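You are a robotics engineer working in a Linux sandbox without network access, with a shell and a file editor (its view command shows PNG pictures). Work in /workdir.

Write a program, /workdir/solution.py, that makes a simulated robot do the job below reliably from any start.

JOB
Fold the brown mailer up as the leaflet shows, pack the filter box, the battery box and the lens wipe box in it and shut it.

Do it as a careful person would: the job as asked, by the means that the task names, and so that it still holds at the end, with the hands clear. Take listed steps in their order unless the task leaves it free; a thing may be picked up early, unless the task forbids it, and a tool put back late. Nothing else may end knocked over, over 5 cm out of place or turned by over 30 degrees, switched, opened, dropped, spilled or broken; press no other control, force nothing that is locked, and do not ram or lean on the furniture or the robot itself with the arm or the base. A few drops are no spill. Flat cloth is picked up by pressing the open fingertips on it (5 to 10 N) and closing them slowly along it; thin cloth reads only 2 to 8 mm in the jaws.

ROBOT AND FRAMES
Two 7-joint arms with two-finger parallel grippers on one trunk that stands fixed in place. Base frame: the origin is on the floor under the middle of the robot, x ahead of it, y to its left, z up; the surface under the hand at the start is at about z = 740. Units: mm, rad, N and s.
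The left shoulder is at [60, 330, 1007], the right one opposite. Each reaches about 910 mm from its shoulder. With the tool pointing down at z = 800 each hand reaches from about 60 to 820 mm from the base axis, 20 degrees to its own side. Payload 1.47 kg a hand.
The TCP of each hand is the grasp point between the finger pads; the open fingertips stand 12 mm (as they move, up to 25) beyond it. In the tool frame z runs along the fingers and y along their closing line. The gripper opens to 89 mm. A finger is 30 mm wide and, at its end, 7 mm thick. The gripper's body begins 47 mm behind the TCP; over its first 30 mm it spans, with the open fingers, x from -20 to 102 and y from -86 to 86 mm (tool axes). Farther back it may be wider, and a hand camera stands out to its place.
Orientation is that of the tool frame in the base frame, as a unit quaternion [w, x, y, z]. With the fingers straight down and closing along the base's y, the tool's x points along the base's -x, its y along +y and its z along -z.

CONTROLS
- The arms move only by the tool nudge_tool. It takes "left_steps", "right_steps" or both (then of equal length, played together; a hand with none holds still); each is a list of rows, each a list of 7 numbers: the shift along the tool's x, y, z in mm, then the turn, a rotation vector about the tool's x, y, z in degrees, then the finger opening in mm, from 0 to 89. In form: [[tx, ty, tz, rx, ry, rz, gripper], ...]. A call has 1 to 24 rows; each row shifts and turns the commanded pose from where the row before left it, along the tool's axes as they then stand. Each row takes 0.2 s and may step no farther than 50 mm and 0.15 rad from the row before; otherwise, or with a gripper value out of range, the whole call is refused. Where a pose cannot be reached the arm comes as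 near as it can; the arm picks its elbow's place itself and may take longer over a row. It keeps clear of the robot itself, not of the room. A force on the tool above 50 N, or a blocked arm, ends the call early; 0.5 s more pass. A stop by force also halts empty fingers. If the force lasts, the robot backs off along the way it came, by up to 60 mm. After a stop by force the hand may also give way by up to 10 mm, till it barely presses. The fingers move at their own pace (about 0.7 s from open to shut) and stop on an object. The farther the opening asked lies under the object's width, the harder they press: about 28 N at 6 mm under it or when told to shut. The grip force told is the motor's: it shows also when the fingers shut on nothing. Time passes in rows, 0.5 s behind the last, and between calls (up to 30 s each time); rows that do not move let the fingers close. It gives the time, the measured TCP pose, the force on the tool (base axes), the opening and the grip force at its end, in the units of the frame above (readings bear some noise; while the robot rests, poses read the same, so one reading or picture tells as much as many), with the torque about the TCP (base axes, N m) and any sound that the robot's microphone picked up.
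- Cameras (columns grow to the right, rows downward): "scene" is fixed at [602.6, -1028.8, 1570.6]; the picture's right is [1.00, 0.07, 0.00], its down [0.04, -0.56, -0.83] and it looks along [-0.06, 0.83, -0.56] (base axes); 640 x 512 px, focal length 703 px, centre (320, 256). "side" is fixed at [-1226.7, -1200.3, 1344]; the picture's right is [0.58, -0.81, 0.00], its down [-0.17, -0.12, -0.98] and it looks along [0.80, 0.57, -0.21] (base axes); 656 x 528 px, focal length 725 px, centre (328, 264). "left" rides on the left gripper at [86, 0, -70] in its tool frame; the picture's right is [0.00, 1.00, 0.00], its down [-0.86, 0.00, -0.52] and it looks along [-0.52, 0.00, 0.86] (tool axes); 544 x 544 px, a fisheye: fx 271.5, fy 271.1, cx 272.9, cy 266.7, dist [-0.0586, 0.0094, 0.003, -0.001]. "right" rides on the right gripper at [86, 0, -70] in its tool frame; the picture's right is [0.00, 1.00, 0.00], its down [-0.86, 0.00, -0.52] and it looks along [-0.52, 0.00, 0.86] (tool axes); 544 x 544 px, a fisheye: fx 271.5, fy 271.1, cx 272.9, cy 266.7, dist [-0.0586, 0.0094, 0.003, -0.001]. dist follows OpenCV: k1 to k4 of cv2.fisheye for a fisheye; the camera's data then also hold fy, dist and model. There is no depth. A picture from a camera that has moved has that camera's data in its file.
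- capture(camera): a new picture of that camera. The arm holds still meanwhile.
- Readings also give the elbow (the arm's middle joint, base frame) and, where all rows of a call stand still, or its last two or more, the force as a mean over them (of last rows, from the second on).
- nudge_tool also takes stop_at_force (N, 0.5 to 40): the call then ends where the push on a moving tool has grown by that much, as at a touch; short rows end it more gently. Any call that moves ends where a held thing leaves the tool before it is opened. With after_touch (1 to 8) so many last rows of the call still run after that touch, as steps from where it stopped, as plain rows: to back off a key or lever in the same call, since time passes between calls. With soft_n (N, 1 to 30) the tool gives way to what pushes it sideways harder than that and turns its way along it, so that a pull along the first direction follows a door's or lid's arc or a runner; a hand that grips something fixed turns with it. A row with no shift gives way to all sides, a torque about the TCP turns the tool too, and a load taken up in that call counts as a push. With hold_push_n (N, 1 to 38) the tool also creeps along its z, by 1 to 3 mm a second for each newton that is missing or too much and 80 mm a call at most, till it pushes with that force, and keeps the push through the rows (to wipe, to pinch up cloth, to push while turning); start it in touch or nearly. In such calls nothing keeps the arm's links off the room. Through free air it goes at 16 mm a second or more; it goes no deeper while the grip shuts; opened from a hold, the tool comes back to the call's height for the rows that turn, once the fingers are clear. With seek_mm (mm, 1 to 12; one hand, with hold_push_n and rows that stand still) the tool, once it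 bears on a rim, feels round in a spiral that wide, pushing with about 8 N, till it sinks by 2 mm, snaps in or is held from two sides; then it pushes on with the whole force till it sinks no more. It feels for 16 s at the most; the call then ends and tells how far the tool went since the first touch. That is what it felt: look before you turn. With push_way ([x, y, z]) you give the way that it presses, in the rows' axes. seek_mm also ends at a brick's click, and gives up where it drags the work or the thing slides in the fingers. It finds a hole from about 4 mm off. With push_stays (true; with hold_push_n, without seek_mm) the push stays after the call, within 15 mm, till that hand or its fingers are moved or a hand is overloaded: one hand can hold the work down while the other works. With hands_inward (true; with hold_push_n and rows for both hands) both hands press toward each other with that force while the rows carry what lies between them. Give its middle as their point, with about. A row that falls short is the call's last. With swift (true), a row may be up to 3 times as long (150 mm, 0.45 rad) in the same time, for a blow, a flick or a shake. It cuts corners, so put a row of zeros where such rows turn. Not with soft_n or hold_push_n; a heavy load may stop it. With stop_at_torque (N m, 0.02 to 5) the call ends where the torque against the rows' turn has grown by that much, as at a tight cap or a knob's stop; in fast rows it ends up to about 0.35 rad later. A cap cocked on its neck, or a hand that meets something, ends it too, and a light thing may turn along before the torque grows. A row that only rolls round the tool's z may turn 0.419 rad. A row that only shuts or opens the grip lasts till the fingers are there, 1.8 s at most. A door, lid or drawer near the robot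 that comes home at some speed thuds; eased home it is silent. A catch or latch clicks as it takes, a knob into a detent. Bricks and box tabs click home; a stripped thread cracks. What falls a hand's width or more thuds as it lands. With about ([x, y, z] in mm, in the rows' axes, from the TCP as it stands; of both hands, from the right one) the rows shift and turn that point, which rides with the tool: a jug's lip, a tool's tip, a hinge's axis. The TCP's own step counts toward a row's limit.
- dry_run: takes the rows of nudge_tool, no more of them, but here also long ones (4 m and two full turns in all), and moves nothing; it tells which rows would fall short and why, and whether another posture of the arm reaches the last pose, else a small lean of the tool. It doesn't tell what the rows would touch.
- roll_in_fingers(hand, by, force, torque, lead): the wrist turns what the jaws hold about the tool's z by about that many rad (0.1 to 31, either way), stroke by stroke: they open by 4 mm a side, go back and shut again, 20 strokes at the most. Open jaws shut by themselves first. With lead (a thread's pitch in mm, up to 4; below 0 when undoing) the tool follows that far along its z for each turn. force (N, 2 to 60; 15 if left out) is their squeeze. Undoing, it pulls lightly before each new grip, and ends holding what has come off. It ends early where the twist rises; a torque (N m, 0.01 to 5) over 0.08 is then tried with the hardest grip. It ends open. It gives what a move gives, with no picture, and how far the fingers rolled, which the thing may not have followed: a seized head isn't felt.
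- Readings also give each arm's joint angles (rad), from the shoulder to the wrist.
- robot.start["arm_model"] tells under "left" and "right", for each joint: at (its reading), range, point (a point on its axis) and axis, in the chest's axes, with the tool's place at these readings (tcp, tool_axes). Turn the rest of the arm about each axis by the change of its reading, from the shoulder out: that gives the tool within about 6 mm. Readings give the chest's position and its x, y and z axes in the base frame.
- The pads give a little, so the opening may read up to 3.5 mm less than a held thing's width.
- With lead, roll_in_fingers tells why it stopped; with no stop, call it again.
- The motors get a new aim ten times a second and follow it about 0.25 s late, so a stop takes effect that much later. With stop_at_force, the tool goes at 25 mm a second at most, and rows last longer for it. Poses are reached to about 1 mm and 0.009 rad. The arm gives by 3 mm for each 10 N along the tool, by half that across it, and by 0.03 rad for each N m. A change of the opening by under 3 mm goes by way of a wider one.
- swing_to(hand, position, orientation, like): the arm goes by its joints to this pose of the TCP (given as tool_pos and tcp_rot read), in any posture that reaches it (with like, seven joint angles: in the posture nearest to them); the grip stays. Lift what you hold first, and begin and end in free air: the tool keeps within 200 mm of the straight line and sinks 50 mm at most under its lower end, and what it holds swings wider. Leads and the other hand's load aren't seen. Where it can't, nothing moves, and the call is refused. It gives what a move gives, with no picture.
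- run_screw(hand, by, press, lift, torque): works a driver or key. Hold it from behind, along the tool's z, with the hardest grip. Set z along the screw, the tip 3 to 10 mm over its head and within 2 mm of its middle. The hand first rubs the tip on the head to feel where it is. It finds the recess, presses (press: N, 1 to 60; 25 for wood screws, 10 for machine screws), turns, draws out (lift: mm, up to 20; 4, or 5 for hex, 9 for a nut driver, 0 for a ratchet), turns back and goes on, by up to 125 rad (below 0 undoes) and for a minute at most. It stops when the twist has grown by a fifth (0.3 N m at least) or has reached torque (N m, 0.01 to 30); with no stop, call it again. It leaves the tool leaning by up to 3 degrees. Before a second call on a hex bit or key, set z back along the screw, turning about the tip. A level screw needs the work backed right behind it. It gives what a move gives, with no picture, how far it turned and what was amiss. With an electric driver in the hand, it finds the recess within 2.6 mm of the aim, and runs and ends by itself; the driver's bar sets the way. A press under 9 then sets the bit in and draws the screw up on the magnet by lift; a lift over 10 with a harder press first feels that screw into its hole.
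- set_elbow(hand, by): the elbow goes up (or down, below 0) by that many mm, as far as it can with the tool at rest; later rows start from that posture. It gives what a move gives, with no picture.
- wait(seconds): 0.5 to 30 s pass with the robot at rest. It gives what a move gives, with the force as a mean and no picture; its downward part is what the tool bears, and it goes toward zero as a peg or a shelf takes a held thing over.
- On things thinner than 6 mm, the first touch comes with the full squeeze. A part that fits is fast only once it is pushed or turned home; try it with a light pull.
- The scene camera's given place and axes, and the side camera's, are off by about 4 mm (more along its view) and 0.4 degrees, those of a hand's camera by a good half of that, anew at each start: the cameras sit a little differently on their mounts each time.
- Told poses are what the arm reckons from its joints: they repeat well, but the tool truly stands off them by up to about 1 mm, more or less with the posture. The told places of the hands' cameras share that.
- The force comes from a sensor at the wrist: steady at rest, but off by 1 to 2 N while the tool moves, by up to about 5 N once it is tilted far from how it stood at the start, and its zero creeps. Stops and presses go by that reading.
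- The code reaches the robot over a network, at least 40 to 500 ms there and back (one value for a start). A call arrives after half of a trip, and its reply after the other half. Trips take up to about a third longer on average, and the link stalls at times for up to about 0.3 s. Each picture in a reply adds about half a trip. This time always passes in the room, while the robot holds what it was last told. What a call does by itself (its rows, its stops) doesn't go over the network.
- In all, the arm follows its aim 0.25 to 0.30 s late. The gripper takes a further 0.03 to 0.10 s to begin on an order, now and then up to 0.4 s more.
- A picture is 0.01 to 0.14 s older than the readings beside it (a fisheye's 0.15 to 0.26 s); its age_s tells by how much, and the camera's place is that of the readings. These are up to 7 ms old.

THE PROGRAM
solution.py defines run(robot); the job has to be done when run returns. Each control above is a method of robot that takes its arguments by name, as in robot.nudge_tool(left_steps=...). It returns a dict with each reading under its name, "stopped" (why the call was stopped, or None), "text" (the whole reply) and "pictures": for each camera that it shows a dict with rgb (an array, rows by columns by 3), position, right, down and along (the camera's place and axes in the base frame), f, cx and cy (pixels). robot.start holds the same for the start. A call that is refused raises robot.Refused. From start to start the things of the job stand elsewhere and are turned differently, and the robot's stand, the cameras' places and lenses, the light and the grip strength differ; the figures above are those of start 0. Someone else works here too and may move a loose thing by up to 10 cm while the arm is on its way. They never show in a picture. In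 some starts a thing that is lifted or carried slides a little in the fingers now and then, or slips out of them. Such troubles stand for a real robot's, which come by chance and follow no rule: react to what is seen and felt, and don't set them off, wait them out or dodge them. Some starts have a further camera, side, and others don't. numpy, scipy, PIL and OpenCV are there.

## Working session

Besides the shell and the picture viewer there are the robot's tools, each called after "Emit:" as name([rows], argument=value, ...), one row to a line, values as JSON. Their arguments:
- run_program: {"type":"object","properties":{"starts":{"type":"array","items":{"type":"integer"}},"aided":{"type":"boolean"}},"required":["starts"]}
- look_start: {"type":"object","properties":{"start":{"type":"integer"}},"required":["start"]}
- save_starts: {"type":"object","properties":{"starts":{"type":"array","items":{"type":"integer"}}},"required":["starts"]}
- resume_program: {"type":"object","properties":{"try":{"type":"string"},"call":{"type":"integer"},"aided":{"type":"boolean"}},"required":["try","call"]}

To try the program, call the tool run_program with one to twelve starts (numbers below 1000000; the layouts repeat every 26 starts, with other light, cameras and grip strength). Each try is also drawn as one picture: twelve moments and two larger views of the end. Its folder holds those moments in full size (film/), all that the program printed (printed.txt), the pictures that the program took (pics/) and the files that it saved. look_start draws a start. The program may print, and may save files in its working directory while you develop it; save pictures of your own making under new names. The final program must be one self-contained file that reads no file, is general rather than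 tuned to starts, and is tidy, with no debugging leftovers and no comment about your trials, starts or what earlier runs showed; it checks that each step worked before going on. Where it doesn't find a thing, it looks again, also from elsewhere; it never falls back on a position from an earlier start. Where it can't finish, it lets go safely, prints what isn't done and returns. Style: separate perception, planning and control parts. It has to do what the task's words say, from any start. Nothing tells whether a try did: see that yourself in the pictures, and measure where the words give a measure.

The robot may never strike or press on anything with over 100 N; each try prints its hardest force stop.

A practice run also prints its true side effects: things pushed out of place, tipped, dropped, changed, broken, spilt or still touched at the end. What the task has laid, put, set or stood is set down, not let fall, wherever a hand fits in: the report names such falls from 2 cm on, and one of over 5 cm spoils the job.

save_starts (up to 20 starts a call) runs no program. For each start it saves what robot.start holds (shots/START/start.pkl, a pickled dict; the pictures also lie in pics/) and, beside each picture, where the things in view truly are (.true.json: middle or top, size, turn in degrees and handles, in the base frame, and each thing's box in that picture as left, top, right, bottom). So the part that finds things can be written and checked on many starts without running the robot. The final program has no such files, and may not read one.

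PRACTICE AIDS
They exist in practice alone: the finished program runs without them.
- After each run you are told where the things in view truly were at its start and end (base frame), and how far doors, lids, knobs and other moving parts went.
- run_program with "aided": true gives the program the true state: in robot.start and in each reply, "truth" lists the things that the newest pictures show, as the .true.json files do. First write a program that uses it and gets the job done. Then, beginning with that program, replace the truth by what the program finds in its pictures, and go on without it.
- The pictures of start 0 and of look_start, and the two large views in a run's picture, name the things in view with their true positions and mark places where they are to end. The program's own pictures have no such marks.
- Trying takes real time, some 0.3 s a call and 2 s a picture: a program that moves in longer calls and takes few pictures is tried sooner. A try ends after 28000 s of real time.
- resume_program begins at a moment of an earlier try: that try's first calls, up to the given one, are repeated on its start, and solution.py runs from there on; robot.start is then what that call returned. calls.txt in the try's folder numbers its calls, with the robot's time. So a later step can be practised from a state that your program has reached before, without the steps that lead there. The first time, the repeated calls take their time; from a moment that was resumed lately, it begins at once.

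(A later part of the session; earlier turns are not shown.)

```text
truly, parts that move: brown mailer left inner wall turns from 90 (shut) to 0 (open) degrees: 0 at the start, 0 to 140 on the way, 93.1 at the end; brown mailer left wall top turns from 90 (shut) to 0 (open) degrees: 0 at the start, -2.9 to 89.6 on the way, 87.3 at the end; brown mailer left front ear turns from 90 (shut) to 0 (open) degrees: -0 at the start, -2.1 to 156.4 on the way, 89.6 at the end; brown mailer left outer wall turns from 90 (shut) to 0 (open) degrees: 0 at the start, 0 to 90.5 on the way, 89.6 at the end; brown mailer left lid wing turns from 90 (shut) to 0 (open) degrees: 0 at the start, -0.5 to 88.9 on the way, 87.9 at the end; brown mailer lid turns from 90 (shut) to 0 (open) degrees: -0 at the start, -1.3 to 92.9 on the way, 89.5 at the end; brown mailer tuck flap turns from 90 (shut) to 0 (open) degrees: -0 at the start, -0 to 110.5 on the way, 90.2 at the end; brown mailer left back ear turns from 90 (shut) to 0 (open) degrees: 0 at the start, -1.2 to 153.5 on the way, 89.6 at the end
The mailer is folded, packed and shut.

start 237: the program ran to its end; ended at 1179 s after 480 calls; force stops 0; side effects: none; picture: runs/098_start237/film.png
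truly, at the start (base frame, mm): brown mailer middle [553.0, -239.0, 741.0], turned -105.0 degrees; filter box middle [466.0, 208.0, 748.0], turned -120.0 degrees; brown mailer inside top [557.0, -240.0, 743.0], turned -105.0 degrees; battery box middle [433.0, -475.0, 751.0], turned -110.0 degrees; lens wipe box middle [618.0, -503.0, 749.0], turned 74.0 degrees; brown mailer right inner wall middle [502.0, -432.0, 741.0], turned to 0.0 degrees (shut 90.0, open 0.0); brown mailer right front ear middle [433.0, -334.0, 741.0], turned to -0.0 degrees (shut 90.0, open 0.0); brown mailer right wall top middle [510.0, -398.0, 741.0], turned to 0.0 degrees (shut 90.0, open 0.0); brown mailer right outer wall middle [519.0, -365.0, 741.0], turned to 0.0 degrees (shut 90.0, open 0.0); brown mailer left front ear middle [496.0, -97.0, 741.0], turned to -0.0 degrees (shut 90.0, open 0.0); brown mailer right back ear middle [610.0, -381.0, 741.0], turned to 0.0 degrees (shut 90.0, open 0.0); brown mailer front wall middle [464.0, -215.0, 741.0], turned to 0.0 degrees (shut 90.0, open 0.0); brown mailer left wall top middle [596.0, -80.0, 741.0], turned to 0.0 degrees (shut 90.0, open 0.0); brown mailer left outer wall middle [587.0, -114.0, 741.0], turned to 0.0 degrees (shut 90.0, open 0.0); brown mailer left inner wall middle [605.0, -47.0, 741.0], turned to 0.0 degrees (shut 90.0, open 0.0); brown mailer back wall middle [643.0, -263.0, 741.0], turned to -0.0 degrees (shut 90.0, open 0.0)
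truly, at the end (base frame, mm): brown mailer middle [478.0, -112.0, 741.0], turned -89.0 degrees; filter box middle [469.0, -109.0, 751.0], turned -89.0 degrees; brown mailer inside top [482.0, -112.0, 743.0], turned -89.0 degrees; battery box middle [498.0, -54.0, 754.0], turned 91.0 degrees; lens wipe box middle [501.0, -164.0, 752.0], turned -88.0 degrees; brown mailer left wall top middle [477.0, -17.0, 805.0], turned to 88.8 degrees (shut 90.0, open 0.0); brown mailer right wall top middle [480.0, -207.0, 805.0], turned to 89.8 degrees (shut 90.0, open 0.0); brown mailer left front ear middle [443.0, -18.0, 771.0], turned to 89.6 degrees (shut 90.0, open 0.0); brown mailer right front ear middle [446.0, -208.0, 771.0], turned to 89.6 degrees (shut 90.0, open 0.0); brown mailer left lid wing middle [478.0, -24.0, 781.0], turned to 87.9 degrees (shut 90.0, open 0.0); brown mailer right lid wing middle [481.0, -200.0, 781.0], turned to 87.9 degrees (shut 90.0, open 0.0); brown mailer lid middle [480.0, -112.0, 804.0], turned to 90.9 degrees (shut 90.0, open 0.0); brown mailer left outer wall middle [477.0, -14.0, 773.0], turned to 89.6 degrees (shut 90.0, open 0.0); brown mailer left inner wall middle [477.0, -20.0, 774.0], turned to 91.6 degrees (shut 90.0, open 0.0); brown mailer right outer wall middle [480.0, -211.0, 773.0], turned to 89.6 degrees (shut 90.0, open 0.0); brown mailer right inner wall middle [480.0, -204.0, 774.0], turned to 90.6 degrees (shut 90.0, open 0.0)
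truly, parts that move: brown mailer right inner wall turns from 90 (shut) to 0 (open) degrees: 0 at the start, 0 to 140.4 on the way, 90.6 at the end; brown mailer right front ear turns from 90 (shut) to 0 (open) degrees: -0 at the start, -0.6 to 155.7 on the way, 89.6 at the end; brown mailer right wall top turns from 90 (shut) to 0 (open) degrees: 0 at the start, -2.6 to 94 on the way, 89.8 at the end; brown mailer right outer wall turns from 90 (shut) to 0 (open) degrees: 0 at the start, -0.4 to 90.5 on the way, 89.6 at the end; brown mailer left front ear turns from 90 (shut) to 0 (open) degrees: -0 at the start, -2.2 to 155.6 on the way, 89.6 at the end; brown mailer right back ear turns from 90 (shut) to 0 (open) degrees: 0 at the start, -0.7 to 154.6 on the way, 89.5 at the end; brown mailer front wall turns from 90 (shut) to 0 (open) degrees: 0 at the start, 0 to 136 on the way, 90.9 at the end; brown mailer left wall top turns from 90 (shut) to 0 (open) degrees: 0 at the start, -2.7 to 91.3 on the way, 88.8 at the end
Trying again: the battery box has moved.
Trying again: the battery box has moved.
The mailer is folded, packed and shut.

start 238: the program ran to its end; ended at 1148 s after 459 calls; force stops 0; side effects: none; picture: runs/098_start238/film.png
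truly, at the start (base frame, mm): brown mailer middle [572.0, -77.0, 741.0], turned -63.0 degrees; filter box middle [568.0, 190.0, 748.0], turned 15.0 degrees; brown mailer inside top [576.0, -75.0, 743.0], turned -63.0 degrees; battery box middle [593.0, -398.0, 751.0], turned 110.0 degrees; lens wipe box middle [739.0, -357.0, 749.0], turned -53.0 degrees; brown mailer left inner wall middle [481.0, 100.0, 741.0], turned to 0.0 degrees (shut 90.0, open 0.0); brown mailer left wall top middle [497.0, 70.0, 741.0], turned to 0.0 degrees (shut 90.0, open 0.0); brown mailer left outer wall middle [513.0, 38.0, 741.0], turned to 0.0 degrees (shut 90.0, open 0.0); brown mailer right front ear middle [546.0, -228.0, 741.0], turned to -0.0 degrees (shut 90.0, open 0.0); brown mailer left front ear middle [435.0, -10.0, 741.0], turned to -0.0 degrees (shut 90.0, open 0.0); brown mailer left back ear middle [598.0, 73.0, 741.0], turned to 0.0 degrees (shut 90.0, open 0.0); brown mailer front wall middle [489.0, -119.0, 741.0], turned to 0.0 degrees (shut 90.0, open 0.0); brown mailer right outer wall middle [631.0, -193.0, 741.0], turned to 0.0 degrees (shut 90.0, open 0.0); brown mailer right wall top middle [647.0, -224.0, 741.0], turned to 0.0 degrees (shut 90.0, open 0.0); brown mailer right inner wall middle [663.0, -255.0, 741.0], turned to 0.0 degrees (shut 90.0, open 0.0); brown mailer left lid wing middle [687.0, 105.0, 741.0], turned to 0.0 degrees (shut 90.0, open 0.0)
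truly, at the end (base frame, mm): brown mailer middle [568.0, -5.0, 741.0], turned -89.0 degrees; filter box middle [555.0, -1.0, 751.0], turned 1.0 degrees; brown mailer inside top [572.0, -5.0, 743.0], turned -89.0 degrees; battery box middle [585.0, 53.0, 754.0], turned -90.0 degrees; lens wipe box middle [587.0, -57.0, 752.0], turned -89.0 degrees; brown mailer left wall top middle [567.0, 90.0, 804.0], turned to 91.1 degrees (shut 90.0, open 0.0); brown mailer right wall top middle [569.0, -100.0, 805.0], turned to 88.0 degrees (shut 90.0, open 0.0); brown mailer left front ear middle [533.0, 90.0, 771.0], turned to 89.6 degrees (shut 90.0, open 0.0); brown mailer right front ear middle [535.0, -100.0, 771.0], turned to 89.6 degrees (shut 90.0, open 0.0); brown mailer left lid wing middle [568.0, 83.0, 781.0], turned to 87.9 degrees (shut 90.0, open 0.0); brown mailer right lid wing middle [570.0, -92.0, 781.0], turned to 88.3 degrees (shut 90.0, open 0.0); brown mailer lid middle [570.0, -5.0, 804.0], turned to 90.4 degrees (shut 90.0, open 0.0); brown mailer left outer wall middle [567.0, 94.0, 773.0], turned to 89.6 degrees (shut 90.0, open 0.0); brown mailer left inner wall middle [567.0, 87.0, 773.0], turned to 89.3 degrees (shut 90.0, open 0.0); brown mailer right outer wall middle [569.0, -103.0, 773.0], turned to 89.6 degrees (shut 90.0, open 0.0); brown mailer right inner wall middle [569.0, -97.0, 774.0], turned to 91.9 degrees (shut 90.0, open 0.0)
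truly, parts that move: brown mailer left inner wall turns from 90 (shut) to 0 (open) degrees: 0 at the start, 0 to 141 on the way, 89.3 at the end; brown mailer left wall top turns from 90 (shut) to 0 (open) degrees: 0 at the start, -2.8 to 93.9 on the way, 91.1 at the end; brown mailer left outer wall turns from 90 (shut) to 0 (open) degrees: 0 at the start, 0 to 90.5 on the way, 89.6 at the end; brown mailer right front ear turns from 90 (shut) to 0 (open) degrees: -0 at the start, -0.4 to 155.2 on the way, 89.6 at the end; brown mailer left front ear turns from 90 (shut) to 0 (open) degrees: -0 at the start, -1.4 to 155.2 on the way, 89.6 at the end; brown mailer left back ear turns from 90 (shut) to 0 (open) degrees: 0 at the start, -1.2 to 154.8 on the way, 89.5 at the end; brown mailer front wall turns from 90 (shut) to 0 (open) degrees: 0 at the start, -0.1 to 135.3 on the way, 90.6 at the end; brown mailer right outer wall turns from 90 (shut) to 0 (open) degrees: 0 at the start, -2.1 to 90.5 on the way, 89.6 at the end
The mailer is folded, packed and shut.

start 239: the program ran to its end; ended at 1095 s after 442 calls; force stops 0; side effects: none; picture: runs/098_start239/film.png
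truly, at the start (base frame, mm): brown mailer middle [556.0, -6.0, 741.0], turned -104.0 degrees; filter box middle [519.0, 314.0, 748.0], turned -149.0 degrees; brown mailer inside top [560.0, -7.0, 743.0], turned -104.0 degrees; battery box middle [475.0, -297.0, 751.0], turned 112.0 degrees; lens wipe box middle [711.0, -261.0, 749.0], turned 115.0 degrees; brown mailer right front ear middle [437.0, -102.0, 741.0], turned to -0.0 degrees (shut 90.0, open 0.0); brown mailer right inner wall middle [507.0, -199.0, 741.0], turned to 0.0 degrees (shut 90.0, open 0.0); brown mailer right wall top middle [515.0, -166.0, 741.0], turned to 0.0 degrees (shut 90.0, open 0.0); brown mailer right outer wall middle [524.0, -132.0, 741.0], turned to 0.0 degrees (shut 90.0, open 0.0); brown mailer left front ear middle [498.0, 135.0, 741.0], turned to -0.0 degrees (shut 90.0, open 0.0); brown mailer right back ear middle [615.0, -148.0, 741.0], turned to 0.0 degrees (shut 90.0, open 0.0); brown mailer front wall middle [466.0, 17.0, 741.0], turned to 0.0 degrees (shut 90.0, open 0.0); brown mailer left outer wall middle [588.0, 119.0, 741.0], turned to 0.0 degrees (shut 90.0, open 0.0); brown mailer left wall top middle [597.0, 153.0, 741.0], turned to 0.0 degrees (shut 90.0, open 0.0); brown mailer left inner wall middle [606.0, 186.0, 741.0], turned to 0.0 degrees (shut 90.0, open 0.0); brown mailer back wall middle [647.0, -30.0, 741.0], turned to -0.0 degrees (shut 90.0, open 0.0)
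truly, at the end (base frame, mm): brown mailer middle [502.0, -43.0, 741.0], turned -87.0 degrees; filter box middle [483.0, -38.0, 751.0], turned -177.0 degrees; brown mailer inside top [506.0, -42.0, 743.0], turned -87.0 degrees; battery box middle [511.0, 18.0, 754.0], turned 93.0 degrees; lens wipe box middle [517.0, -93.0, 752.0], turned 93.0 degrees; brown mailer left wall top middle [497.0, 53.0, 805.0], turned to 89.2 degrees (shut 90.0, open 0.0); brown mailer right wall top middle [507.0, -138.0, 805.0], turned to 88.0 degrees (shut 90.0, open 0.0); brown mailer left front ear middle [463.0, 51.0, 772.0], turned to 89.5 degrees (shut 90.0, open 0.0); brown mailer right front ear middle [473.0, -139.0, 772.0], turned to 89.5 degrees (shut 90.0, open 0.0); brown mailer left lid wing middle [497.0, 45.0, 781.0], turned to 87.9 degrees (shut 90.0, open 0.0); brown mailer right lid wing middle [507.0, -130.0, 781.0], turned to 88.1 degrees (shut 90.0, open 0.0); brown mailer lid middle [503.0, -42.0, 804.0], turned to 89.9 degrees (shut 90.0, open 0.0); brown mailer left outer wall middle [497.0, 56.0, 773.0], turned to 89.6 degrees (shut 90.0, open 0.0); brown mailer left inner wall middle [497.0, 49.0, 774.0], turned to 91.2 degrees (shut 90.0, open 0.0); brown mailer right inner wall middle [507.0, -134.0, 774.0], turned to 92.2 degrees (shut 90.0, open 0.0); brown mailer right outer wall middle [507.0, -141.0, 773.0], turned to 89.6 degrees (shut 90.0, open 0.0)
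truly, parts that move: brown mailer right front ear turns from 90 (shut) to 0 (open) degrees: -0 at the start, -1.4 to 156.3 on the way, 89.5 at the end; brown mailer right inner wall turns from 90 (shut) to 0 (open) degrees: 0 at the start, 0 to 140.3 on the way, 92.2 at the end; brown mailer right wall top turns from 90 (shut) to 0 (open) degrees: 0 at the start, -2.9 to 91.2 on the way, 88 at the end; brown mailer right outer wall turns from 90 (shut) to 0 (open) degrees: 0 at the start, 0 to 90.5 on the way, 89.6 at the end; brown mailer left front ear turns from 90 (shut) to 0 (open) degrees: -0 at the start, -2.3 to 155.9 on the way, 89.5 at the end; brown mailer right back ear turns from 90 (shut) to 0 (open) degrees: 0 at the start, -1 to 155 on the way, 89.6 at the end; brown mailer front wall turns from 90 (shut) to 0 (open) degrees: 0 at the start, 0 to 136.2 on the way, 89.4 at the end; brown mailer left outer wall turns from 90 (shut) to 0 (open) degrees: 0 at the start, -0.7 to 90.5 on the way, 89.6 at the end
The mailer is folded, packed and shut.

start 240: the program ran to its end; ended at 1090 s after 445 calls; force stops 0; side effects: none; picture: runs/098_start240/film.png
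truly, at the start (base frame, mm): brown mailer middle [496.0, -37.0, 741.0], turned -71.0 degrees; filter box middle [527.0, 239.0, 748.0], turned 44.0 degrees; brown mailer inside top [499.0, -36.0, 743.0], turned -71.0 degrees; battery box middle [448.0, -329.0, 751.0], turned -108.0 degrees; lens wipe box middle [712.0, -243.0, 749.0], turned 3.0 degrees; brown mailer left outer wall middle [453.0, 86.0, 741.0], turned to 0.0 degrees (shut 90.0, open 0.0); brown mailer left wall top middle [442.0, 119.0, 741.0], turned to 0.0 degrees (shut 90.0, open 0.0); brown mailer left inner wall middle [430.0, 151.0, 741.0], turned to 0.0 degrees (shut 90.0, open 0.0); brown mailer left back ear middle [542.0, 109.0, 741.0], turned to 0.0 degrees (shut 90.0, open 0.0); brown mailer left front ear middle [369.0, 49.0, 741.0], turned to -0.0 degrees (shut 90.0, open 0.0); brown mailer back wall middle [584.0, -6.0, 741.0], turned to -0.0 degrees (shut 90.0, open 0.0); brown mailer front wall middle [408.0, -67.0, 741.0], turned to 0.0 degrees (shut 90.0, open 0.0); brown mailer left lid wing middle [635.0, 128.0, 741.0], turned to 0.0 degrees (shut 90.0, open 0.0); brown mailer right front ear middle [449.0, -183.0, 741.0], turned to -0.0 degrees (shut 90.0, open 0.0); brown mailer lid middle [670.0, 23.0, 741.0], turned to -0.0 degrees (shut 90.0, open 0.0); brown mailer right outer wall middle [538.0, -160.0, 741.0], turned to 0.0 degrees (shut 90.0, open 0.0)
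truly, at the end (base frame, mm): brown mailer middle [498.0, -34.0, 741.0], turned -86.0 degrees; brown mailer inside top [502.0, -34.0, 743.0], turned -86.0 degrees; lens wipe box middle [517.0, -85.0, 752.0], turned 94.0 degrees; brown mailer left wall top middle [491.0, 61.0, 805.0], turned to 89.2 degrees (shut 90.0, open 0.0); brown mailer right wall top middle [504.0, -129.0, 805.0], turned to 90.2 degrees (shut 90.0, open 0.0); brown mailer left front ear middle [457.0, 58.0, 772.0], turned to 89.5 degrees (shut 90.0, open 0.0); brown mailer left lid wing middle [492.0, 54.0, 781.0], turned to 87.9 degrees (shut 90.0, open 0.0); brown mailer right front ear middle [470.0, -131.0, 772.0], turned to 89.5 degrees (shut 90.0, open 0.0); brown mailer right lid wing middle [504.0, -122.0, 781.0], turned to 88.6 degrees (shut 90.0, open 0.0); brown mailer lid middle [499.0, -34.0, 804.0], turned to 89.9 degrees (shut 90.0, open 0.0); brown mailer left outer wall middle [491.0, 64.0, 773.0], turned to 89.6 degrees (shut 90.0, open 0.0); brown mailer left inner wall middle [492.0, 58.0, 774.0], turned to 91.2 degrees (shut 90.0, open 0.0); brown mailer right outer wall middle [504.0, -132.0, 773.0], turned to 89.6 degrees (shut 90.0, open 0.0); brown mailer right inner wall middle [504.0, -126.0, 773.0], turned to 89.5 degrees (shut 90.0, open 0.0); brown mailer tuck flap middle [439.0, -38.0, 776.0], turned to 89.6 degrees (shut 90.0, open 0.0); brown mailer front wall middle [436.0, -38.0, 773.0], turned to 89.1 degrees (shut 90.0, open 0.0)
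truly, parts that move: brown mailer left outer wall turns from 90 (shut) to 0 (open) degrees: 0 at the start, 0 to 90.5 on the way, 89.6 at the end; brown mailer left wall top turns from 90 (shut) to 0 (open) degrees: 0 at the start, -2.6 to 91 on the way, 89.2 at the end; brown mailer left inner wall turns from 90 (shut) to 0 (open) degrees: 0 at the start, 0 to 139.7 on the way, 91.2 at the end; brown mailer left back ear turns from 90 (shut) to 0 (open) degrees: 0 at the start, -1.2 to 153.1 on the way, 89.5 at the end; brown mailer left front ear turns from 90 (shut) to 0 (open) degrees: -0 at the start, -1.9 to 154.2 on the way, 89.5 at the end; brown mailer back wall turns from 90 (shut) to 0 (open) degrees: -0 at the start, -0.1 to 136.3 on the way, 90.3 at the end; brown mailer front wall turns from 90 (shut) to 0 (open) degrees: 0 at the start, 0 to 135.8 on the way, 89.1 at the end; brown mailer left lid wing turns from 90 (shut) to 0 (open) degrees: 0 at the start, 0 to 89.2 on the way, 87.9 at the end
The mailer is folded, packed and shut.

start 241: the program ran to its end; ended at 1136 s after 446 calls; force stops 0; side effects: none; picture: runs/098_start241/film.png
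truly, at the start (base frame, mm): brown mailer middle [530.0, -183.0, 741.0], turned -65.0 degrees; filter box middle [507.0, 243.0, 748.0], turned -2.0 degrees; brown mailer inside top [534.0, -182.0, 743.0], turned -65.0 degrees; battery box middle [799.0, -302.0, 751.0], turned 64.0 degrees; lens wipe box middle [733.0, -393.0, 749.0], turned -17.0 degrees; brown mailer right front ear middle [498.0, -333.0, 741.0], turned to -0.0 degrees (shut 90.0, open 0.0); brown mailer left back ear middle [562.0, -34.0, 741.0], turned to 0.0 degrees (shut 90.0, open 0.0); brown mailer left inner wall middle [447.0, -3.0, 741.0], turned to 0.0 degrees (shut 90.0, open 0.0); brown mailer left wall top middle [461.0, -34.0, 741.0], turned to 0.0 degrees (shut 90.0, open 0.0); brown mailer left outer wall middle [476.0, -65.0, 741.0], turned to 0.0 degrees (shut 90.0, open 0.0); brown mailer left lid wing middle [652.0, -5.0, 741.0], turned to 0.0 degrees (shut 90.0, open 0.0); brown mailer right outer wall middle [585.0, -301.0, 741.0], turned to 0.0 degrees (shut 90.0, open 0.0); brown mailer right wall top middle [599.0, -333.0, 741.0], turned to 0.0 degrees (shut 90.0, open 0.0); brown mailer front wall middle [446.0, -222.0, 741.0], turned to 0.0 degrees (shut 90.0, open 0.0); brown mailer right inner wall middle [614.0, -364.0, 741.0], turned to 0.0 degrees (shut 90.0, open 0.0); brown mailer left front ear middle [396.0, -111.0, 741.0], turned to -0.0 degrees (shut 90.0, open 0.0)
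truly, at the end (base frame, mm): brown mailer middle [501.0, -38.0, 741.0], turned -87.0 degrees; filter box middle [491.0, -36.0, 751.0], turned -88.0 degrees; brown mailer inside top [505.0, -38.0, 743.0], turned -87.0 degrees; battery box middle [519.0, 22.0, 754.0], turned 92.0 degrees; lens wipe box middle [524.0, -90.0, 752.0], turned 93.0 degrees; brown mailer left wall top middle [496.0, 57.0, 805.0], turned to 87.8 degrees (shut 90.0, open 0.0); brown mailer right wall top middle [505.0, -133.0, 805.0], turned to 88.9 degrees (shut 90.0, open 0.0); brown mailer left front ear middle [463.0, 56.0, 771.0], turned to 89.6 degrees (shut 90.0, open 0.0); brown mailer left lid wing middle [497.0, 50.0, 781.0], turned to 87.9 degrees (shut 90.0, open 0.0); brown mailer right front ear middle [472.0, -134.0, 771.0], turned to 89.5 degrees (shut 90.0, open 0.0); brown mailer right lid wing middle [505.0, -125.0, 781.0], turned to 88.6 degrees (shut 90.0, open 0.0); brown mailer lid middle [502.0, -38.0, 805.0], turned to 89.7 degrees (shut 90.0, open 0.0); brown mailer left outer wall middle [496.0, 61.0, 773.0], turned to 89.6 degrees (shut 90.0, open 0.0); brown mailer left inner wall middle [496.0, 54.0, 774.0], turned to 92.6 degrees (shut 90.0, open 0.0); brown mailer right outer wall middle [505.0, -136.0, 773.0], turned to 89.6 degrees (shut 90.0, open 0.0); brown mailer right inner wall middle [505.0, -129.0, 774.0], turned to 90.8 degrees (shut 90.0, open 0.0)
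truly, parts that move: brown mailer right front ear turns from 90 (shut) to 0 (open) degrees: -0 at the start, -0.5 to 156.1 on the way, 89.5 at the end; brown mailer left back ear turns from 90 (shut) to 0 (open) degrees: 0 at the start, -1.2 to 150 on the way, 89.5 at the end; brown mailer left inner wall turns from 90 (shut) to 0 (open) degrees: 0 at the start, 0 to 140.6 on the way, 92.6 at the end; brown mailer left wall top turns from 90 (shut) to 0 (open) degrees: 0 at the start, -2.8 to 90.4 on the way, 87.8 at the end; brown mailer left outer wall turns from 90 (shut) to 0 (open) degrees: 0 at the start, -0.1 to 90.5 on the way, 89.6 at the end; brown mailer left lid wing turns from 90 (shut) to 0 (open) degrees: 0 at the start, -0.4 to 88.8 on the way, 87.9 at the end; brown mailer right outer wall turns from 90 (shut) to 0 (open) degrees: 0 at the start, -0.1 to 90.5 on the way, 89.6 at the end; brown mailer right wall top turns from 90 (shut) to 0 (open) degrees: 0 at the start, -2.6 to 92.5 on the way, 88.9 at the end
The mailer is folded, packed and shut.

start 242: the program ran to its end; ended at 1311 s after 551 calls; force stops 0; side effects: none; picture: runs/098_start242/film.png
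truly, at the start (base frame, mm): brown mailer middle [519.0, -3.0, 741.0], turned -88.0 degrees; filter box middle [422.0, 283.0, 748.0], turned 164.0 degrees; brown mailer inside top [523.0, -2.0, 743.0], turned -88.0 degrees; battery box middle [412.0, -294.0, 751.0], turned -157.0 degrees; lens wipe box middle [686.0, -254.0, 749.0], turned 56.0 degrees; brown mailer right front ear middle [432.0, -128.0, 741.0], turned to -0.0 degrees (shut 90.0, open 0.0); brown mailer right inner wall middle [526.0, -202.0, 741.0], turned to 0.0 degrees (shut 90.0, open 0.0); brown mailer right wall top middle [525.0, -167.0, 741.0], turned to 0.0 degrees (shut 90.0, open 0.0); brown mailer left front ear middle [423.0, 116.0, 741.0], turned to -0.0 degrees (shut 90.0, open 0.0); brown mailer right outer wall middle [524.0, -133.0, 741.0], turned to 0.0 degrees (shut 90.0, open 0.0); brown mailer front wall middle [426.0, -6.0, 741.0], turned to 0.0 degrees (shut 90.0, open 0.0); brown mailer left outer wall middle [515.0, 127.0, 741.0], turned to 0.0 degrees (shut 90.0, open 0.0); brown mailer left wall top middle [513.0, 162.0, 741.0], turned to 0.0 degrees (shut 90.0, open 0.0); brown mailer left inner wall middle [512.0, 196.0, 741.0], turned to 0.0 degrees (shut 90.0, open 0.0); brown mailer right back ear middle [615.0, -122.0, 741.0], turned to 0.0 degrees (shut 90.0, open 0.0); brown mailer left back ear middle [606.0, 123.0, 741.0], turned to 0.0 degrees (shut 90.0, open 0.0)
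truly, at the end (base frame, mm): brown mailer middle [503.0, -22.0, 741.0], turned -88.0 degrees; filter box middle [490.0, -19.0, 751.0], turned -88.0 degrees; brown mailer inside top [507.0, -22.0, 743.0], turned -88.0 degrees; battery box middle [524.0, 37.0, 754.0], turned 91.0 degrees; lens wipe box middle [522.0, -75.0, 752.0], turned 93.0 degrees; brown mailer left wall top middle [500.0, 73.0, 805.0], turned to 88.8 degrees (shut 90.0, open 0.0); brown mailer right wall top middle [505.0, -117.0, 805.0], turned to 84.8 degrees (shut 90.0, open 0.0); brown mailer left front ear middle [466.0, 72.0, 772.0], turned to 89.5 degrees (shut 90.0, open 0.0); brown mailer right front ear middle [471.0, -118.0, 772.0], turned to 89.5 degrees (shut 90.0, open 0.0); brown mailer left lid wing middle [501.0, 66.0, 781.0], turned to 88.0 degrees (shut 90.0, open 0.0); brown mailer right lid wing middle [505.0, -109.0, 781.0], turned to 89.0 degrees (shut 90.0, open 0.0); brown mailer lid middle [504.0, -22.0, 804.0], turned to 90.0 degrees (shut 90.0, open 0.0); brown mailer left outer wall middle [500.0, 77.0, 773.0], turned to 89.6 degrees (shut 90.0, open 0.0); brown mailer left inner wall middle [500.0, 70.0, 774.0], turned to 91.5 degrees (shut 90.0, open 0.0); brown mailer right inner wall middle [505.0, -113.0, 774.0], turned to 94.6 degrees (shut 90.0, open 0.0); brown mailer right outer wall middle [505.0, -120.0, 773.0], turned to 89.6 degrees (shut 90.0, open 0.0)
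truly, parts that move: brown mailer right front ear turns from 90 (shut) to 0 (open) degrees: -0 at the start, -0.4 to 155.7 on the way, 89.5 at the end; brown mailer right inner wall turns from 90 (shut) to 0 (open) degrees: 0 at the start, 0 to 130.6 on the way, 94.6 at the end; brown mailer right wall top turns from 90 (shut) to 0 (open) degrees: 0 at the start, -2.7 to 89.2 on the way, 84.8 at the end; brown mailer left front ear turns from 90 (shut) to 0 (open) degrees: -0 at the start, -1.8 to 152.8 on the way, 89.5 at the end; brown mailer right outer wall turns from 90 (shut) to 0 (open) degrees: 0 at the start, -0.2 to 90.6 on the way, 89.6 at the end; brown mailer front wall turns from 90 (shut) to 0 (open) degrees: 0 at the start, 0 to 135.8 on the way, 90 at the end; brown mailer left outer wall turns from 90 (shut) to 0 (open) degrees: 0 at the start, 0 to 90.5 on the way, 89.6 at the end; brown mailer left wall top turns from 90 (shut) to 0 (open) degrees: 0 at the start, -2.6 to 91.6 on the way, 88.8 at the end
The mailer is folded, packed and shut.

start 243: the program ran to its end; ended at 1186 s after 479 calls; force stops 0; side effects: none; picture: runs/098_start243/film.png
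truly, at the start (base frame, mm): brown mailer middle [537.0, -25.0, 741.0], turned -107.0 degrees; filter box middle [496.0, 381.0, 748.0], turned -44.0 degrees; brown mailer inside top [541.0, -27.0, 743.0], turned -107.0 degrees; battery box middle [419.0, -314.0, 751.0], turned -45.0 degrees; lens wipe box middle [545.0, -373.0, 749.0], turned 75.0 degrees; brown mailer left front ear middle [485.0, 118.0, 741.0], turned to -0.0 degrees (shut 90.0, open 0.0); brown mailer right inner wall middle [479.0, -216.0, 741.0], turned to 0.0 degrees (shut 90.0, open 0.0); brown mailer right wall top middle [489.0, -183.0, 741.0], turned to 0.0 degrees (shut 90.0, open 0.0); brown mailer right outer wall middle [499.0, -150.0, 741.0], turned to 0.0 degrees (shut 90.0, open 0.0); brown mailer right front ear middle [413.0, -116.0, 741.0], turned to -0.0 degrees (shut 90.0, open 0.0); brown mailer front wall middle [448.0, 2.0, 741.0], turned to 0.0 degrees (shut 90.0, open 0.0); brown mailer left outer wall middle [575.0, 99.0, 741.0], turned to 0.0 degrees (shut 90.0, open 0.0); brown mailer left wall top middle [585.0, 132.0, 741.0], turned to 0.0 degrees (shut 90.0, open 0.0); brown mailer left inner wall middle [595.0, 165.0, 741.0], turned to 0.0 degrees (shut 90.0, open 0.0); brown mailer right back ear middle [589.0, -169.0, 741.0], turned to 0.0 degrees (shut 90.0, open 0.0); brown mailer left back ear middle [660.0, 65.0, 741.0], turned to 0.0 degrees (shut 90.0, open 0.0)
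truly, at the end (base frame, mm): brown mailer middle [503.0, -33.0, 741.0], turned -87.0 degrees; brown mailer inside top [507.0, -32.0, 743.0], turned -87.0 degrees; battery box middle [518.0, 26.0, 754.0], turned 93.0 degrees; lens wipe box middle [523.0, -85.0, 752.0], turned -87.0 degrees; brown mailer left wall top middle [499.0, 63.0, 805.0], turned to 90.1 degrees (shut 90.0, open 0.0); brown mailer right wall top middle [508.0, -128.0, 805.0], turned to 88.4 degrees (shut 90.0, open 0.0); brown mailer left front ear middle [464.0, 61.0, 773.0], turned to 89.5 degrees (shut 90.0, open 0.0); brown mailer left lid wing middle [499.0, 55.0, 781.0], turned to 87.9 degrees (shut 90.0, open 0.0); brown mailer right front ear middle [473.0, -129.0, 773.0], turned to 89.5 degrees (shut 90.0, open 0.0); brown mailer right lid wing middle [508.0, -120.0, 781.0], turned to 88.7 degrees (shut 90.0, open 0.0); brown mailer lid middle [504.0, -32.0, 805.0], turned to 89.8 degrees (shut 90.0, open 0.0); brown mailer left outer wall middle [499.0, 66.0, 773.0], turned to 89.6 degrees (shut 90.0, open 0.0); brown mailer left inner wall middle [499.0, 59.0, 773.0], turned to 90.3 degrees (shut 90.0, open 0.0); brown mailer right outer wall middle [508.0, -131.0, 773.0], turned to 89.6 degrees (shut 90.0, open 0.0); brown mailer right inner wall middle [507.0, -124.0, 774.0], turned to 91.3 degrees (shut 90.0, open 0.0); brown mailer tuck flap middle [445.0, -35.0, 777.0], turned to 89.6 degrees (shut 90.0, open 0.0)
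truly, parts that move: brown mailer left front ear turns from 90 (shut) to 0 (open) degrees: -0 at the start, -2.2 to 155.4 on the way, 89.5 at the end; brown mailer right inner wall turns from 90 (shut) to 0 (open) degrees: 0 at the start, 0 to 140.4 on the way, 91.3 at the end; brown mailer right wall top turns from 90 (shut) to 0 (open) degrees: 0 at the start, -2.8 to 91.3 on the way, 88.4 at the end; brown mailer right outer wall turns from 90 (shut) to 0 (open) degrees: 0 at the start, -0.1 to 90.5 on the way, 89.6 at the end; brown mailer right front ear turns from 90 (shut) to 0 (open) degrees: -0 at the start, -0.6 to 156.7 on the way, 89.5 at the end; brown mailer front wall turns from 90 (shut) to 0 (open) degrees: 0 at the start, 0 to 136.1 on the way, 88.3 at the end; brown mailer left outer wall turns from 90 (shut) to 0 (open) degrees: 0 at the start, 0 to 90.5 on the way, 89.6 at the end; brown mailer left wall top turns from 90 (shut) to 0 (open) degrees: 0 at the start, -1.8 to 92.6 on the way, 90.1 at the end
Trying again: the lens wipe box has moved.
The mailer is folded, packed and shut.

start 244: the program ran to its end; ended at 1182 s after 486 calls; force stops 0; side effects: none; picture: runs/098_start244/film.png
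truly, at the start (base frame, mm): brown mailer middle [514.0, 81.0, 741.0], turned -117.0 degrees; filter box middle [436.0, 343.0, 748.0], turned -174.0 degrees; brown mailer inside top [517.0, 79.0, 743.0], turned -117.0 degrees; battery box middle [519.0, -264.0, 751.0], turned -40.0 degrees; lens wipe box middle [750.0, -253.0, 749.0], turned 94.0 degrees; brown mailer right inner wall middle [423.0, -97.0, 741.0], turned to 0.0 degrees (shut 90.0, open 0.0); brown mailer right wall top middle [439.0, -66.0, 741.0], turned to 0.0 degrees (shut 90.0, open 0.0); brown mailer right outer wall middle [455.0, -35.0, 741.0], turned to 0.0 degrees (shut 90.0, open 0.0); brown mailer right back ear middle [540.0, -70.0, 741.0], turned to 0.0 degrees (shut 90.0, open 0.0); brown mailer right front ear middle [376.0, 14.0, 741.0], turned to -0.0 degrees (shut 90.0, open 0.0); brown mailer left front ear middle [488.0, 232.0, 741.0], turned to -0.0 degrees (shut 90.0, open 0.0); brown mailer front wall middle [431.0, 123.0, 741.0], turned to 0.0 degrees (shut 90.0, open 0.0); brown mailer right lid wing middle [629.0, -102.0, 741.0], turned to 0.0 degrees (shut 90.0, open 0.0); brown mailer left outer wall middle [573.0, 197.0, 741.0], turned to 0.0 degrees (shut 90.0, open 0.0); brown mailer back wall middle [597.0, 38.0, 741.0], turned to -0.0 degrees (shut 90.0, open 0.0); brown mailer left wall top middle [589.0, 228.0, 741.0], turned to 0.0 degrees (shut 90.0, open 0.0)
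truly, at the end (base frame, mm): brown mailer middle [496.0, -24.0, 741.0], turned -84.0 degrees; filter box middle [479.0, -18.0, 751.0], turned 96.0 degrees; brown mailer inside top [500.0, -23.0, 743.0], turned -84.0 degrees; battery box middle [508.0, 40.0, 754.0], turned -84.0 degrees; lens wipe box middle [517.0, -73.0, 752.0], turned 97.0 degrees; brown mailer left wall top middle [486.0, 71.0, 805.0], turned to 90.1 degrees (shut 90.0, open 0.0); brown mailer right wall top middle [506.0, -118.0, 805.0], turned to 89.9 degrees (shut 90.0, open 0.0); brown mailer left front ear middle [451.0, 67.0, 772.0], turned to 89.5 degrees (shut 90.0, open 0.0); brown mailer left lid wing middle [487.0, 64.0, 780.0], turned to 87.9 degrees (shut 90.0, open 0.0); brown mailer right front ear middle [471.0, -122.0, 772.0], turned to 89.5 degrees (shut 90.0, open 0.0); brown mailer lid middle [497.0, -24.0, 804.0], turned to 90.2 degrees (shut 90.0, open 0.0); brown mailer right lid wing middle [506.0, -111.0, 780.0], turned to 87.9 degrees (shut 90.0, open 0.0); brown mailer left outer wall middle [485.0, 74.0, 773.0], turned to 89.6 degrees (shut 90.0, open 0.0); brown mailer left inner wall middle [486.0, 68.0, 773.0], turned to 90.3 degrees (shut 90.0, open 0.0); brown mailer right outer wall middle [506.0, -122.0, 773.0], turned to 89.6 degrees (shut 90.0, open 0.0); brown mailer right inner wall middle [506.0, -115.0, 774.0], turned to 90.5 degrees (shut 90.0, open 0.0)
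truly, parts that move: brown mailer right inner wall turns from 90 (shut) to 0 (open) degrees: 0 at the start, 0 to 141.5 on the way, 90.5 at the end; brown mailer right wall top turns from 90 (shut) to 0 (open) degrees: 0 at the start, -3 to 93.7 on the way, 89.9 at the end; brown mailer right outer wall turns from 90 (shut) to 0 (open) degrees: 0 at the start, -0.1 to 90.5 on the way, 89.6 at the end; brown mailer right back ear turns from 90 (shut) to 0 (open) degrees: 0 at the start, -0.5 to 157.1 on the way, 89.6 at the end; brown mailer right front ear turns from 90 (shut) to 0 (open) degrees: -0 at the start, -0.5 to 156.9 on the way, 89.5 at the end; brown mailer left front ear turns from 90 (shut) to 0 (open) degrees: -0 at the start, -1.7 to 152.8 on the way, 89.5 at the end; brown mailer front wall turns from 90 (shut) to 0 (open) degrees: 0 at the start, -0.3 to 135.6 on the way, 88.4 at the end; brown mailer right lid wing turns from 90 (shut) to 0 (open) degrees: 0 at the start, -3 to 88.7 on the way, 87.9 at the end
Trying again: the right hand did not get hold of the ear.
Trying again: the filter box has moved.
The mailer is folded, packed and shut.

start 245: the program ran to its end; ended at 1162 s after 438 calls; force stops 0; side effects: none; picture: runs/098_start245/film.png
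truly, at the start (base frame, mm): brown mailer middle [546.0, -112.0, 741.0], turned -87.0 degrees; filter box middle [633.0, 154.0, 748.0], turned 83.0 degrees; brown mailer inside top [550.0, -112.0, 743.0], turned -87.0 degrees; battery box middle [628.0, -424.0, 751.0], turned 40.0 degrees; lens wipe box middle [773.0, -417.0, 749.0], turned -127.0 degrees; brown mailer right front ear middle [461.0, -239.0, 741.0], turned to -0.0 degrees (shut 90.0, open 0.0); brown mailer right inner wall middle [557.0, -311.0, 741.0], turned to 0.0 degrees (shut 90.0, open 0.0); brown mailer right wall top middle [555.0, -276.0, 741.0], turned to 0.0 degrees (shut 90.0, open 0.0); brown mailer right outer wall middle [553.0, -242.0, 741.0], turned to 0.0 degrees (shut 90.0, open 0.0); brown mailer left front ear middle [448.0, 5.0, 741.0], turned to -0.0 degrees (shut 90.0, open 0.0); brown mailer front wall middle [453.0, -117.0, 741.0], turned to 0.0 degrees (shut 90.0, open 0.0); brown mailer left wall top middle [537.0, 53.0, 741.0], turned to 0.0 degrees (shut 90.0, open 0.0); brown mailer left outer wall middle [539.0, 18.0, 741.0], turned to 0.0 degrees (shut 90.0, open 0.0); brown mailer left inner wall middle [535.0, 87.0, 741.0], turned to 0.0 degrees (shut 90.0, open 0.0); brown mailer right back ear middle [645.0, -229.0, 741.0], turned to 0.0 degrees (shut 90.0, open 0.0); brown mailer left back ear middle [631.0, 16.0, 741.0], turned to 0.0 degrees (shut 90.0, open 0.0)
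truly, at the end (base frame, mm): brown mailer middle [557.0, -47.0, 741.0], turned -85.0 degrees; filter box middle [537.0, -45.0, 751.0], turned 95.0 degrees; brown mailer inside top [561.0, -47.0, 743.0], turned -85.0 degrees; battery box middle [570.0, 12.0, 754.0], turned 95.0 degrees; lens wipe box middle [575.0, -99.0, 752.0], turned -84.0 degrees; brown mailer left wall top middle [548.0, 48.0, 805.0], turned to 86.9 degrees (shut 90.0, open 0.0); brown mailer right wall top middle [565.0, -142.0, 805.0], turned to 86.9 degrees (shut 90.0, open 0.0); brown mailer left front ear middle [514.0, 45.0, 773.0], turned to 89.5 degrees (shut 90.0, open 0.0); brown mailer left lid wing middle [550.0, 41.0, 780.0], turned to 87.9 degrees (shut 90.0, open 0.0); brown mailer right front ear middle [531.0, -145.0, 773.0], turned to 89.5 degrees (shut 90.0, open 0.0); brown mailer left outer wall middle [548.0, 51.0, 773.0], turned to 89.6 degrees (shut 90.0, open 0.0); brown mailer right lid wing middle [566.0, -134.0, 780.0], turned to 88.4 degrees (shut 90.0, open 0.0); brown mailer lid middle [559.0, -47.0, 804.0], turned to 90.8 degrees (shut 90.0, open 0.0); brown mailer left inner wall middle [549.0, 45.0, 774.0], turned to 93.5 degrees (shut 90.0, open 0.0); brown mailer right inner wall middle [565.0, -138.0, 774.0], turned to 93.0 degrees (shut 90.0, open 0.0); brown mailer right outer wall middle [566.0, -145.0, 773.0], turned to 89.6 degrees (shut 90.0, open 0.0)
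truly, parts that move: brown mailer right front ear turns from 90 (shut) to 0 (open) degrees: -0 at the start, -0.6 to 155.9 on the way, 89.5 at the end; brown mailer right inner wall turns from 90 (shut) to 0 (open) degrees: 0 at the start, 0 to 140.1 on the way, 93 at the end; brown mailer right wall top turns from 90 (shut) to 0 (open) degrees: 0 at the start, -2.6 to 90 on the way, 86.9 at the end; brown mailer right outer wall turns from 90 (shut) to 0 (open) degrees: 0 at the start, -0.7 to 90.5 on the way, 89.6 at the end; brown mailer left front ear turns from 90 (shut) to 0 (open) degrees: -0 at the start, -2.4 to 155.4 on the way, 89.5 at the end; brown mailer front wall turns from 90 (shut) to 0 (open) degrees: 0 at the start, -0.1 to 136.3 on the way, 88.2 at the end; brown mailer left wall top turns from 90 (shut) to 0 (open) degrees: 0 at the start, -2.7 to 89 on the way, 86.9 at the end; brown mailer left outer wall turns from 90 (shut) to 0 (open) degrees: 0 at the start, 0 to 90.5 on the way, 89.6 at the end
The mailer is folded, packed and shut.
```

Emit:
run_program(starts=[246,247], aided=false)

```text
start 246: the program ran to its end; ended at 1212 s after 483 calls; force stops 0; side effects: none; picture: runs/099_start246/film.png
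truly, at the start (base frame, mm): brown mailer middle [462.0, 68.0, 741.0], turned -112.0 degrees; filter box middle [328.0, 298.0, 748.0], turned 148.0 degrees; brown mailer inside top [466.0, 67.0, 743.0], turned -112.0 degrees; battery box middle [396.0, -246.0, 751.0], turned -138.0 degrees; lens wipe box middle [575.0, -305.0, 749.0], turned 16.0 degrees; brown mailer right lid wing middle [594.0, -103.0, 741.0], turned to 0.0 degrees (shut 90.0, open 0.0); brown mailer right back ear middle [502.0, -79.0, 741.0], turned to 0.0 degrees (shut 90.0, open 0.0); brown mailer right inner wall middle [389.0, -117.0, 741.0], turned to 0.0 degrees (shut 90.0, open 0.0); brown mailer right wall top middle [401.0, -85.0, 741.0], turned to 0.0 degrees (shut 90.0, open 0.0); brown mailer right outer wall middle [414.0, -53.0, 741.0], turned to 0.0 degrees (shut 90.0, open 0.0); brown mailer lid middle [634.0, 0.0, 741.0], turned to -0.0 degrees (shut 90.0, open 0.0); brown mailer left front ear middle [422.0, 216.0, 741.0], turned to -0.0 degrees (shut 90.0, open 0.0); brown mailer tuck flap middle [715.0, -32.0, 741.0], turned to -0.0 degrees (shut 90.0, open 0.0); brown mailer left outer wall middle [510.0, 189.0, 741.0], turned to 0.0 degrees (shut 90.0, open 0.0); brown mailer back wall middle [549.0, 34.0, 741.0], turned to -0.0 degrees (shut 90.0, open 0.0); brown mailer front wall middle [376.0, 103.0, 741.0], turned to 0.0 degrees (shut 90.0, open 0.0)
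truly, at the end (base frame, mm): brown mailer middle [491.0, -28.0, 741.0], turned -87.0 degrees; filter box middle [473.0, -24.0, 751.0], turned 2.0 degrees; brown mailer inside top [495.0, -28.0, 743.0], turned -87.0 degrees; battery box middle [506.0, 32.0, 754.0], turned -87.0 degrees; lens wipe box middle [507.0, -79.0, 752.0], turned 93.0 degrees; brown mailer left wall top middle [487.0, 67.0, 804.0], turned to 90.6 degrees (shut 90.0, open 0.0); brown mailer right wall top middle [496.0, -123.0, 804.0], turned to 90.8 degrees (shut 90.0, open 0.0); brown mailer left front ear middle [452.0, 65.0, 772.0], turned to 89.5 degrees (shut 90.0, open 0.0); brown mailer right front ear middle [461.0, -125.0, 772.0], turned to 89.5 degrees (shut 90.0, open 0.0); brown mailer left lid wing middle [487.0, 60.0, 780.0], turned to 87.9 degrees (shut 90.0, open 0.0); brown mailer right lid wing middle [495.0, -116.0, 780.0], turned to 87.9 degrees (shut 90.0, open 0.0); brown mailer lid middle [492.0, -28.0, 803.0], turned to 90.1 degrees (shut 90.0, open 0.0); brown mailer left outer wall middle [487.0, 70.0, 773.0], turned to 89.6 degrees (shut 90.0, open 0.0); brown mailer left inner wall middle [487.0, 64.0, 773.0], turned to 89.8 degrees (shut 90.0, open 0.0); brown mailer right outer wall middle [496.0, -127.0, 773.0], turned to 89.6 degrees (shut 90.0, open 0.0); brown mailer right inner wall middle [495.0, -120.0, 773.0], turned to 89.6 degrees (shut 90.0, open 0.0)
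truly, parts that move: brown mailer right lid wing turns from 90 (shut) to 0 (open) degrees: 0 at the start, -1.3 to 88.7 on the way, 87.9 at the end; brown mailer right back ear turns from 90 (shut) to 0 (open) degrees: 0 at the start, -0.7 to 156.2 on the way, 89.6 at the end; brown mailer right inner wall turns from 90 (shut) to 0 (open) degrees: 0 at the start, 0 to 139.9 on the way, 89.6 at the end; brown mailer right wall top turns from 90 (shut) to 0 (open) degrees: 0 at the start, -1.7 to 94.3 on the way, 90.8 at the end; brown mailer right outer wall turns from 90 (shut) to 0 (open) degrees: 0 at the start, -0.1 to 90.5 on the way, 89.6 at the end; brown mailer lid turns from 90 (shut) to 0 (open) degrees: -0 at the start, -1.3 to 90.1 on the way, 90.1 at the end; brown mailer left front ear turns from 90 (shut) to 0 (open) degrees: -0 at the start, -1.9 to 155.4 on the way, 89.5 at the end; brown mailer tuck flap turns from 90 (shut) to 0 (open) degrees: -0 at the start, -0.3 to 109.4 on the way, 89.5 at the end
Trying again: a move was stopped: stopped in row 14 (left hand): the held thing left the tool; the commanded pose is now the measured one.
Trying again: the filter box is not where it was.
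The mailer is folded, packed and shut.

start 247: the program ran to its end; ended at 1224 s after 458 calls; force stops 0; side effects: none; picture: runs/099_start247/film.png
truly, at the start (base frame, mm): brown mailer middle [522.0, -83.0, 741.0], turned -112.0 degrees; filter box middle [486.0, 256.0, 748.0], turned 67.0 degrees; brown mailer inside top [526.0, -84.0, 743.0], turned -112.0 degrees; battery box middle [511.0, -387.0, 751.0], turned -125.0 degrees; lens wipe box middle [501.0, -509.0, 749.0], turned 102.0 degrees; brown mailer right inner wall middle [448.0, -267.0, 741.0], turned to 0.0 degrees (shut 90.0, open 0.0); brown mailer right wall top middle [461.0, -235.0, 741.0], turned to 0.0 degrees (shut 90.0, open 0.0); brown mailer right outer wall middle [474.0, -203.0, 741.0], turned to 0.0 degrees (shut 90.0, open 0.0); brown mailer right back ear middle [562.0, -230.0, 741.0], turned to 0.0 degrees (shut 90.0, open 0.0); brown mailer right lid wing middle [653.0, -254.0, 741.0], turned to 0.0 degrees (shut 90.0, open 0.0); brown mailer right front ear middle [392.0, -162.0, 741.0], turned to -0.0 degrees (shut 90.0, open 0.0); brown mailer left front ear middle [483.0, 65.0, 741.0], turned to -0.0 degrees (shut 90.0, open 0.0); brown mailer front wall middle [436.0, -48.0, 741.0], turned to 0.0 degrees (shut 90.0, open 0.0); brown mailer left outer wall middle [571.0, 38.0, 741.0], turned to 0.0 degrees (shut 90.0, open 0.0); brown mailer left wall top middle [584.0, 70.0, 741.0], turned to 0.0 degrees (shut 90.0, open 0.0); brown mailer left inner wall middle [597.0, 102.0, 741.0], turned to 0.0 degrees (shut 90.0, open 0.0)
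truly, at the end (base frame, mm): brown mailer middle [486.0, -101.0, 741.0], turned -88.0 degrees; filter box middle [467.0, -97.0, 751.0], turned 2.0 degrees; brown mailer inside top [490.0, -101.0, 743.0], turned -88.0 degrees; battery box middle [503.0, -41.0, 754.0], turned -88.0 degrees; lens wipe box middle [500.0, -151.0, 752.0], turned -87.0 degrees; brown mailer left wall top middle [482.0, -6.0, 805.0], turned to 89.3 degrees (shut 90.0, open 0.0); brown mailer right wall top middle [489.0, -196.0, 805.0], turned to 89.8 degrees (shut 90.0, open 0.0); brown mailer left front ear middle [447.0, -7.0, 772.0], turned to 89.5 degrees (shut 90.0, open 0.0); brown mailer right front ear middle [455.0, -197.0, 772.0], turned to 89.5 degrees (shut 90.0, open 0.0); brown mailer left lid wing middle [482.0, -13.0, 781.0], turned to 87.9 degrees (shut 90.0, open 0.0); brown mailer right lid wing middle [489.0, -189.0, 781.0], turned to 87.9 degrees (shut 90.0, open 0.0); brown mailer lid middle [487.0, -101.0, 804.0], turned to 90.0 degrees (shut 90.0, open 0.0); brown mailer left outer wall middle [482.0, -2.0, 773.0], turned to 89.6 degrees (shut 90.0, open 0.0); brown mailer left inner wall middle [482.0, -9.0, 774.0], turned to 91.1 degrees (shut 90.0, open 0.0); brown mailer right outer wall middle [489.0, -199.0, 773.0], turned to 89.6 degrees (shut 90.0, open 0.0); brown mailer right inner wall middle [489.0, -193.0, 774.0], turned to 90.6 degrees (shut 90.0, open 0.0)
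truly, parts that move: brown mailer right inner wall turns from 90 (shut) to 0 (open) degrees: 0 at the start, 0 to 140 on the way, 90.6 at the end; brown mailer right wall top turns from 90 (shut) to 0 (open) degrees: 0 at the start, -2.8 to 93.8 on the way, 89.8 at the end; brown mailer right outer wall turns from 90 (shut) to 0 (open) degrees: 0 at the start, -0.1 to 90.5 on the way, 89.6 at the end; brown mailer right back ear turns from 90 (shut) to 0 (open) degrees: 0 at the start, -1.3 to 154.5 on the way, 89.6 at the end; brown mailer right lid wing turns from 90 (shut) to 0 (open) degrees: 0 at the start, -1.4 to 88.7 on the way, 87.9 at the end; brown mailer right front ear turns from 90 (shut) to 0 (open) degrees: -0 at the start, -0.9 to 157.8 on the way, 89.5 at the end; brown mailer left front ear turns from 90 (shut) to 0 (open) degrees: -0 at the start, -2.2 to 154.2 on the way, 89.5 at the end; brown mailer front wall turns from 90 (shut) to 0 (open) degrees: 0 at the start, 0 to 136.1 on the way, 88.8 at the end
Trying again: a move was stopped: stopped in row 13 (right hand): the held thing left the tool; the commanded pose is now the measured one.
The mailer is folded, packed and shut.
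```

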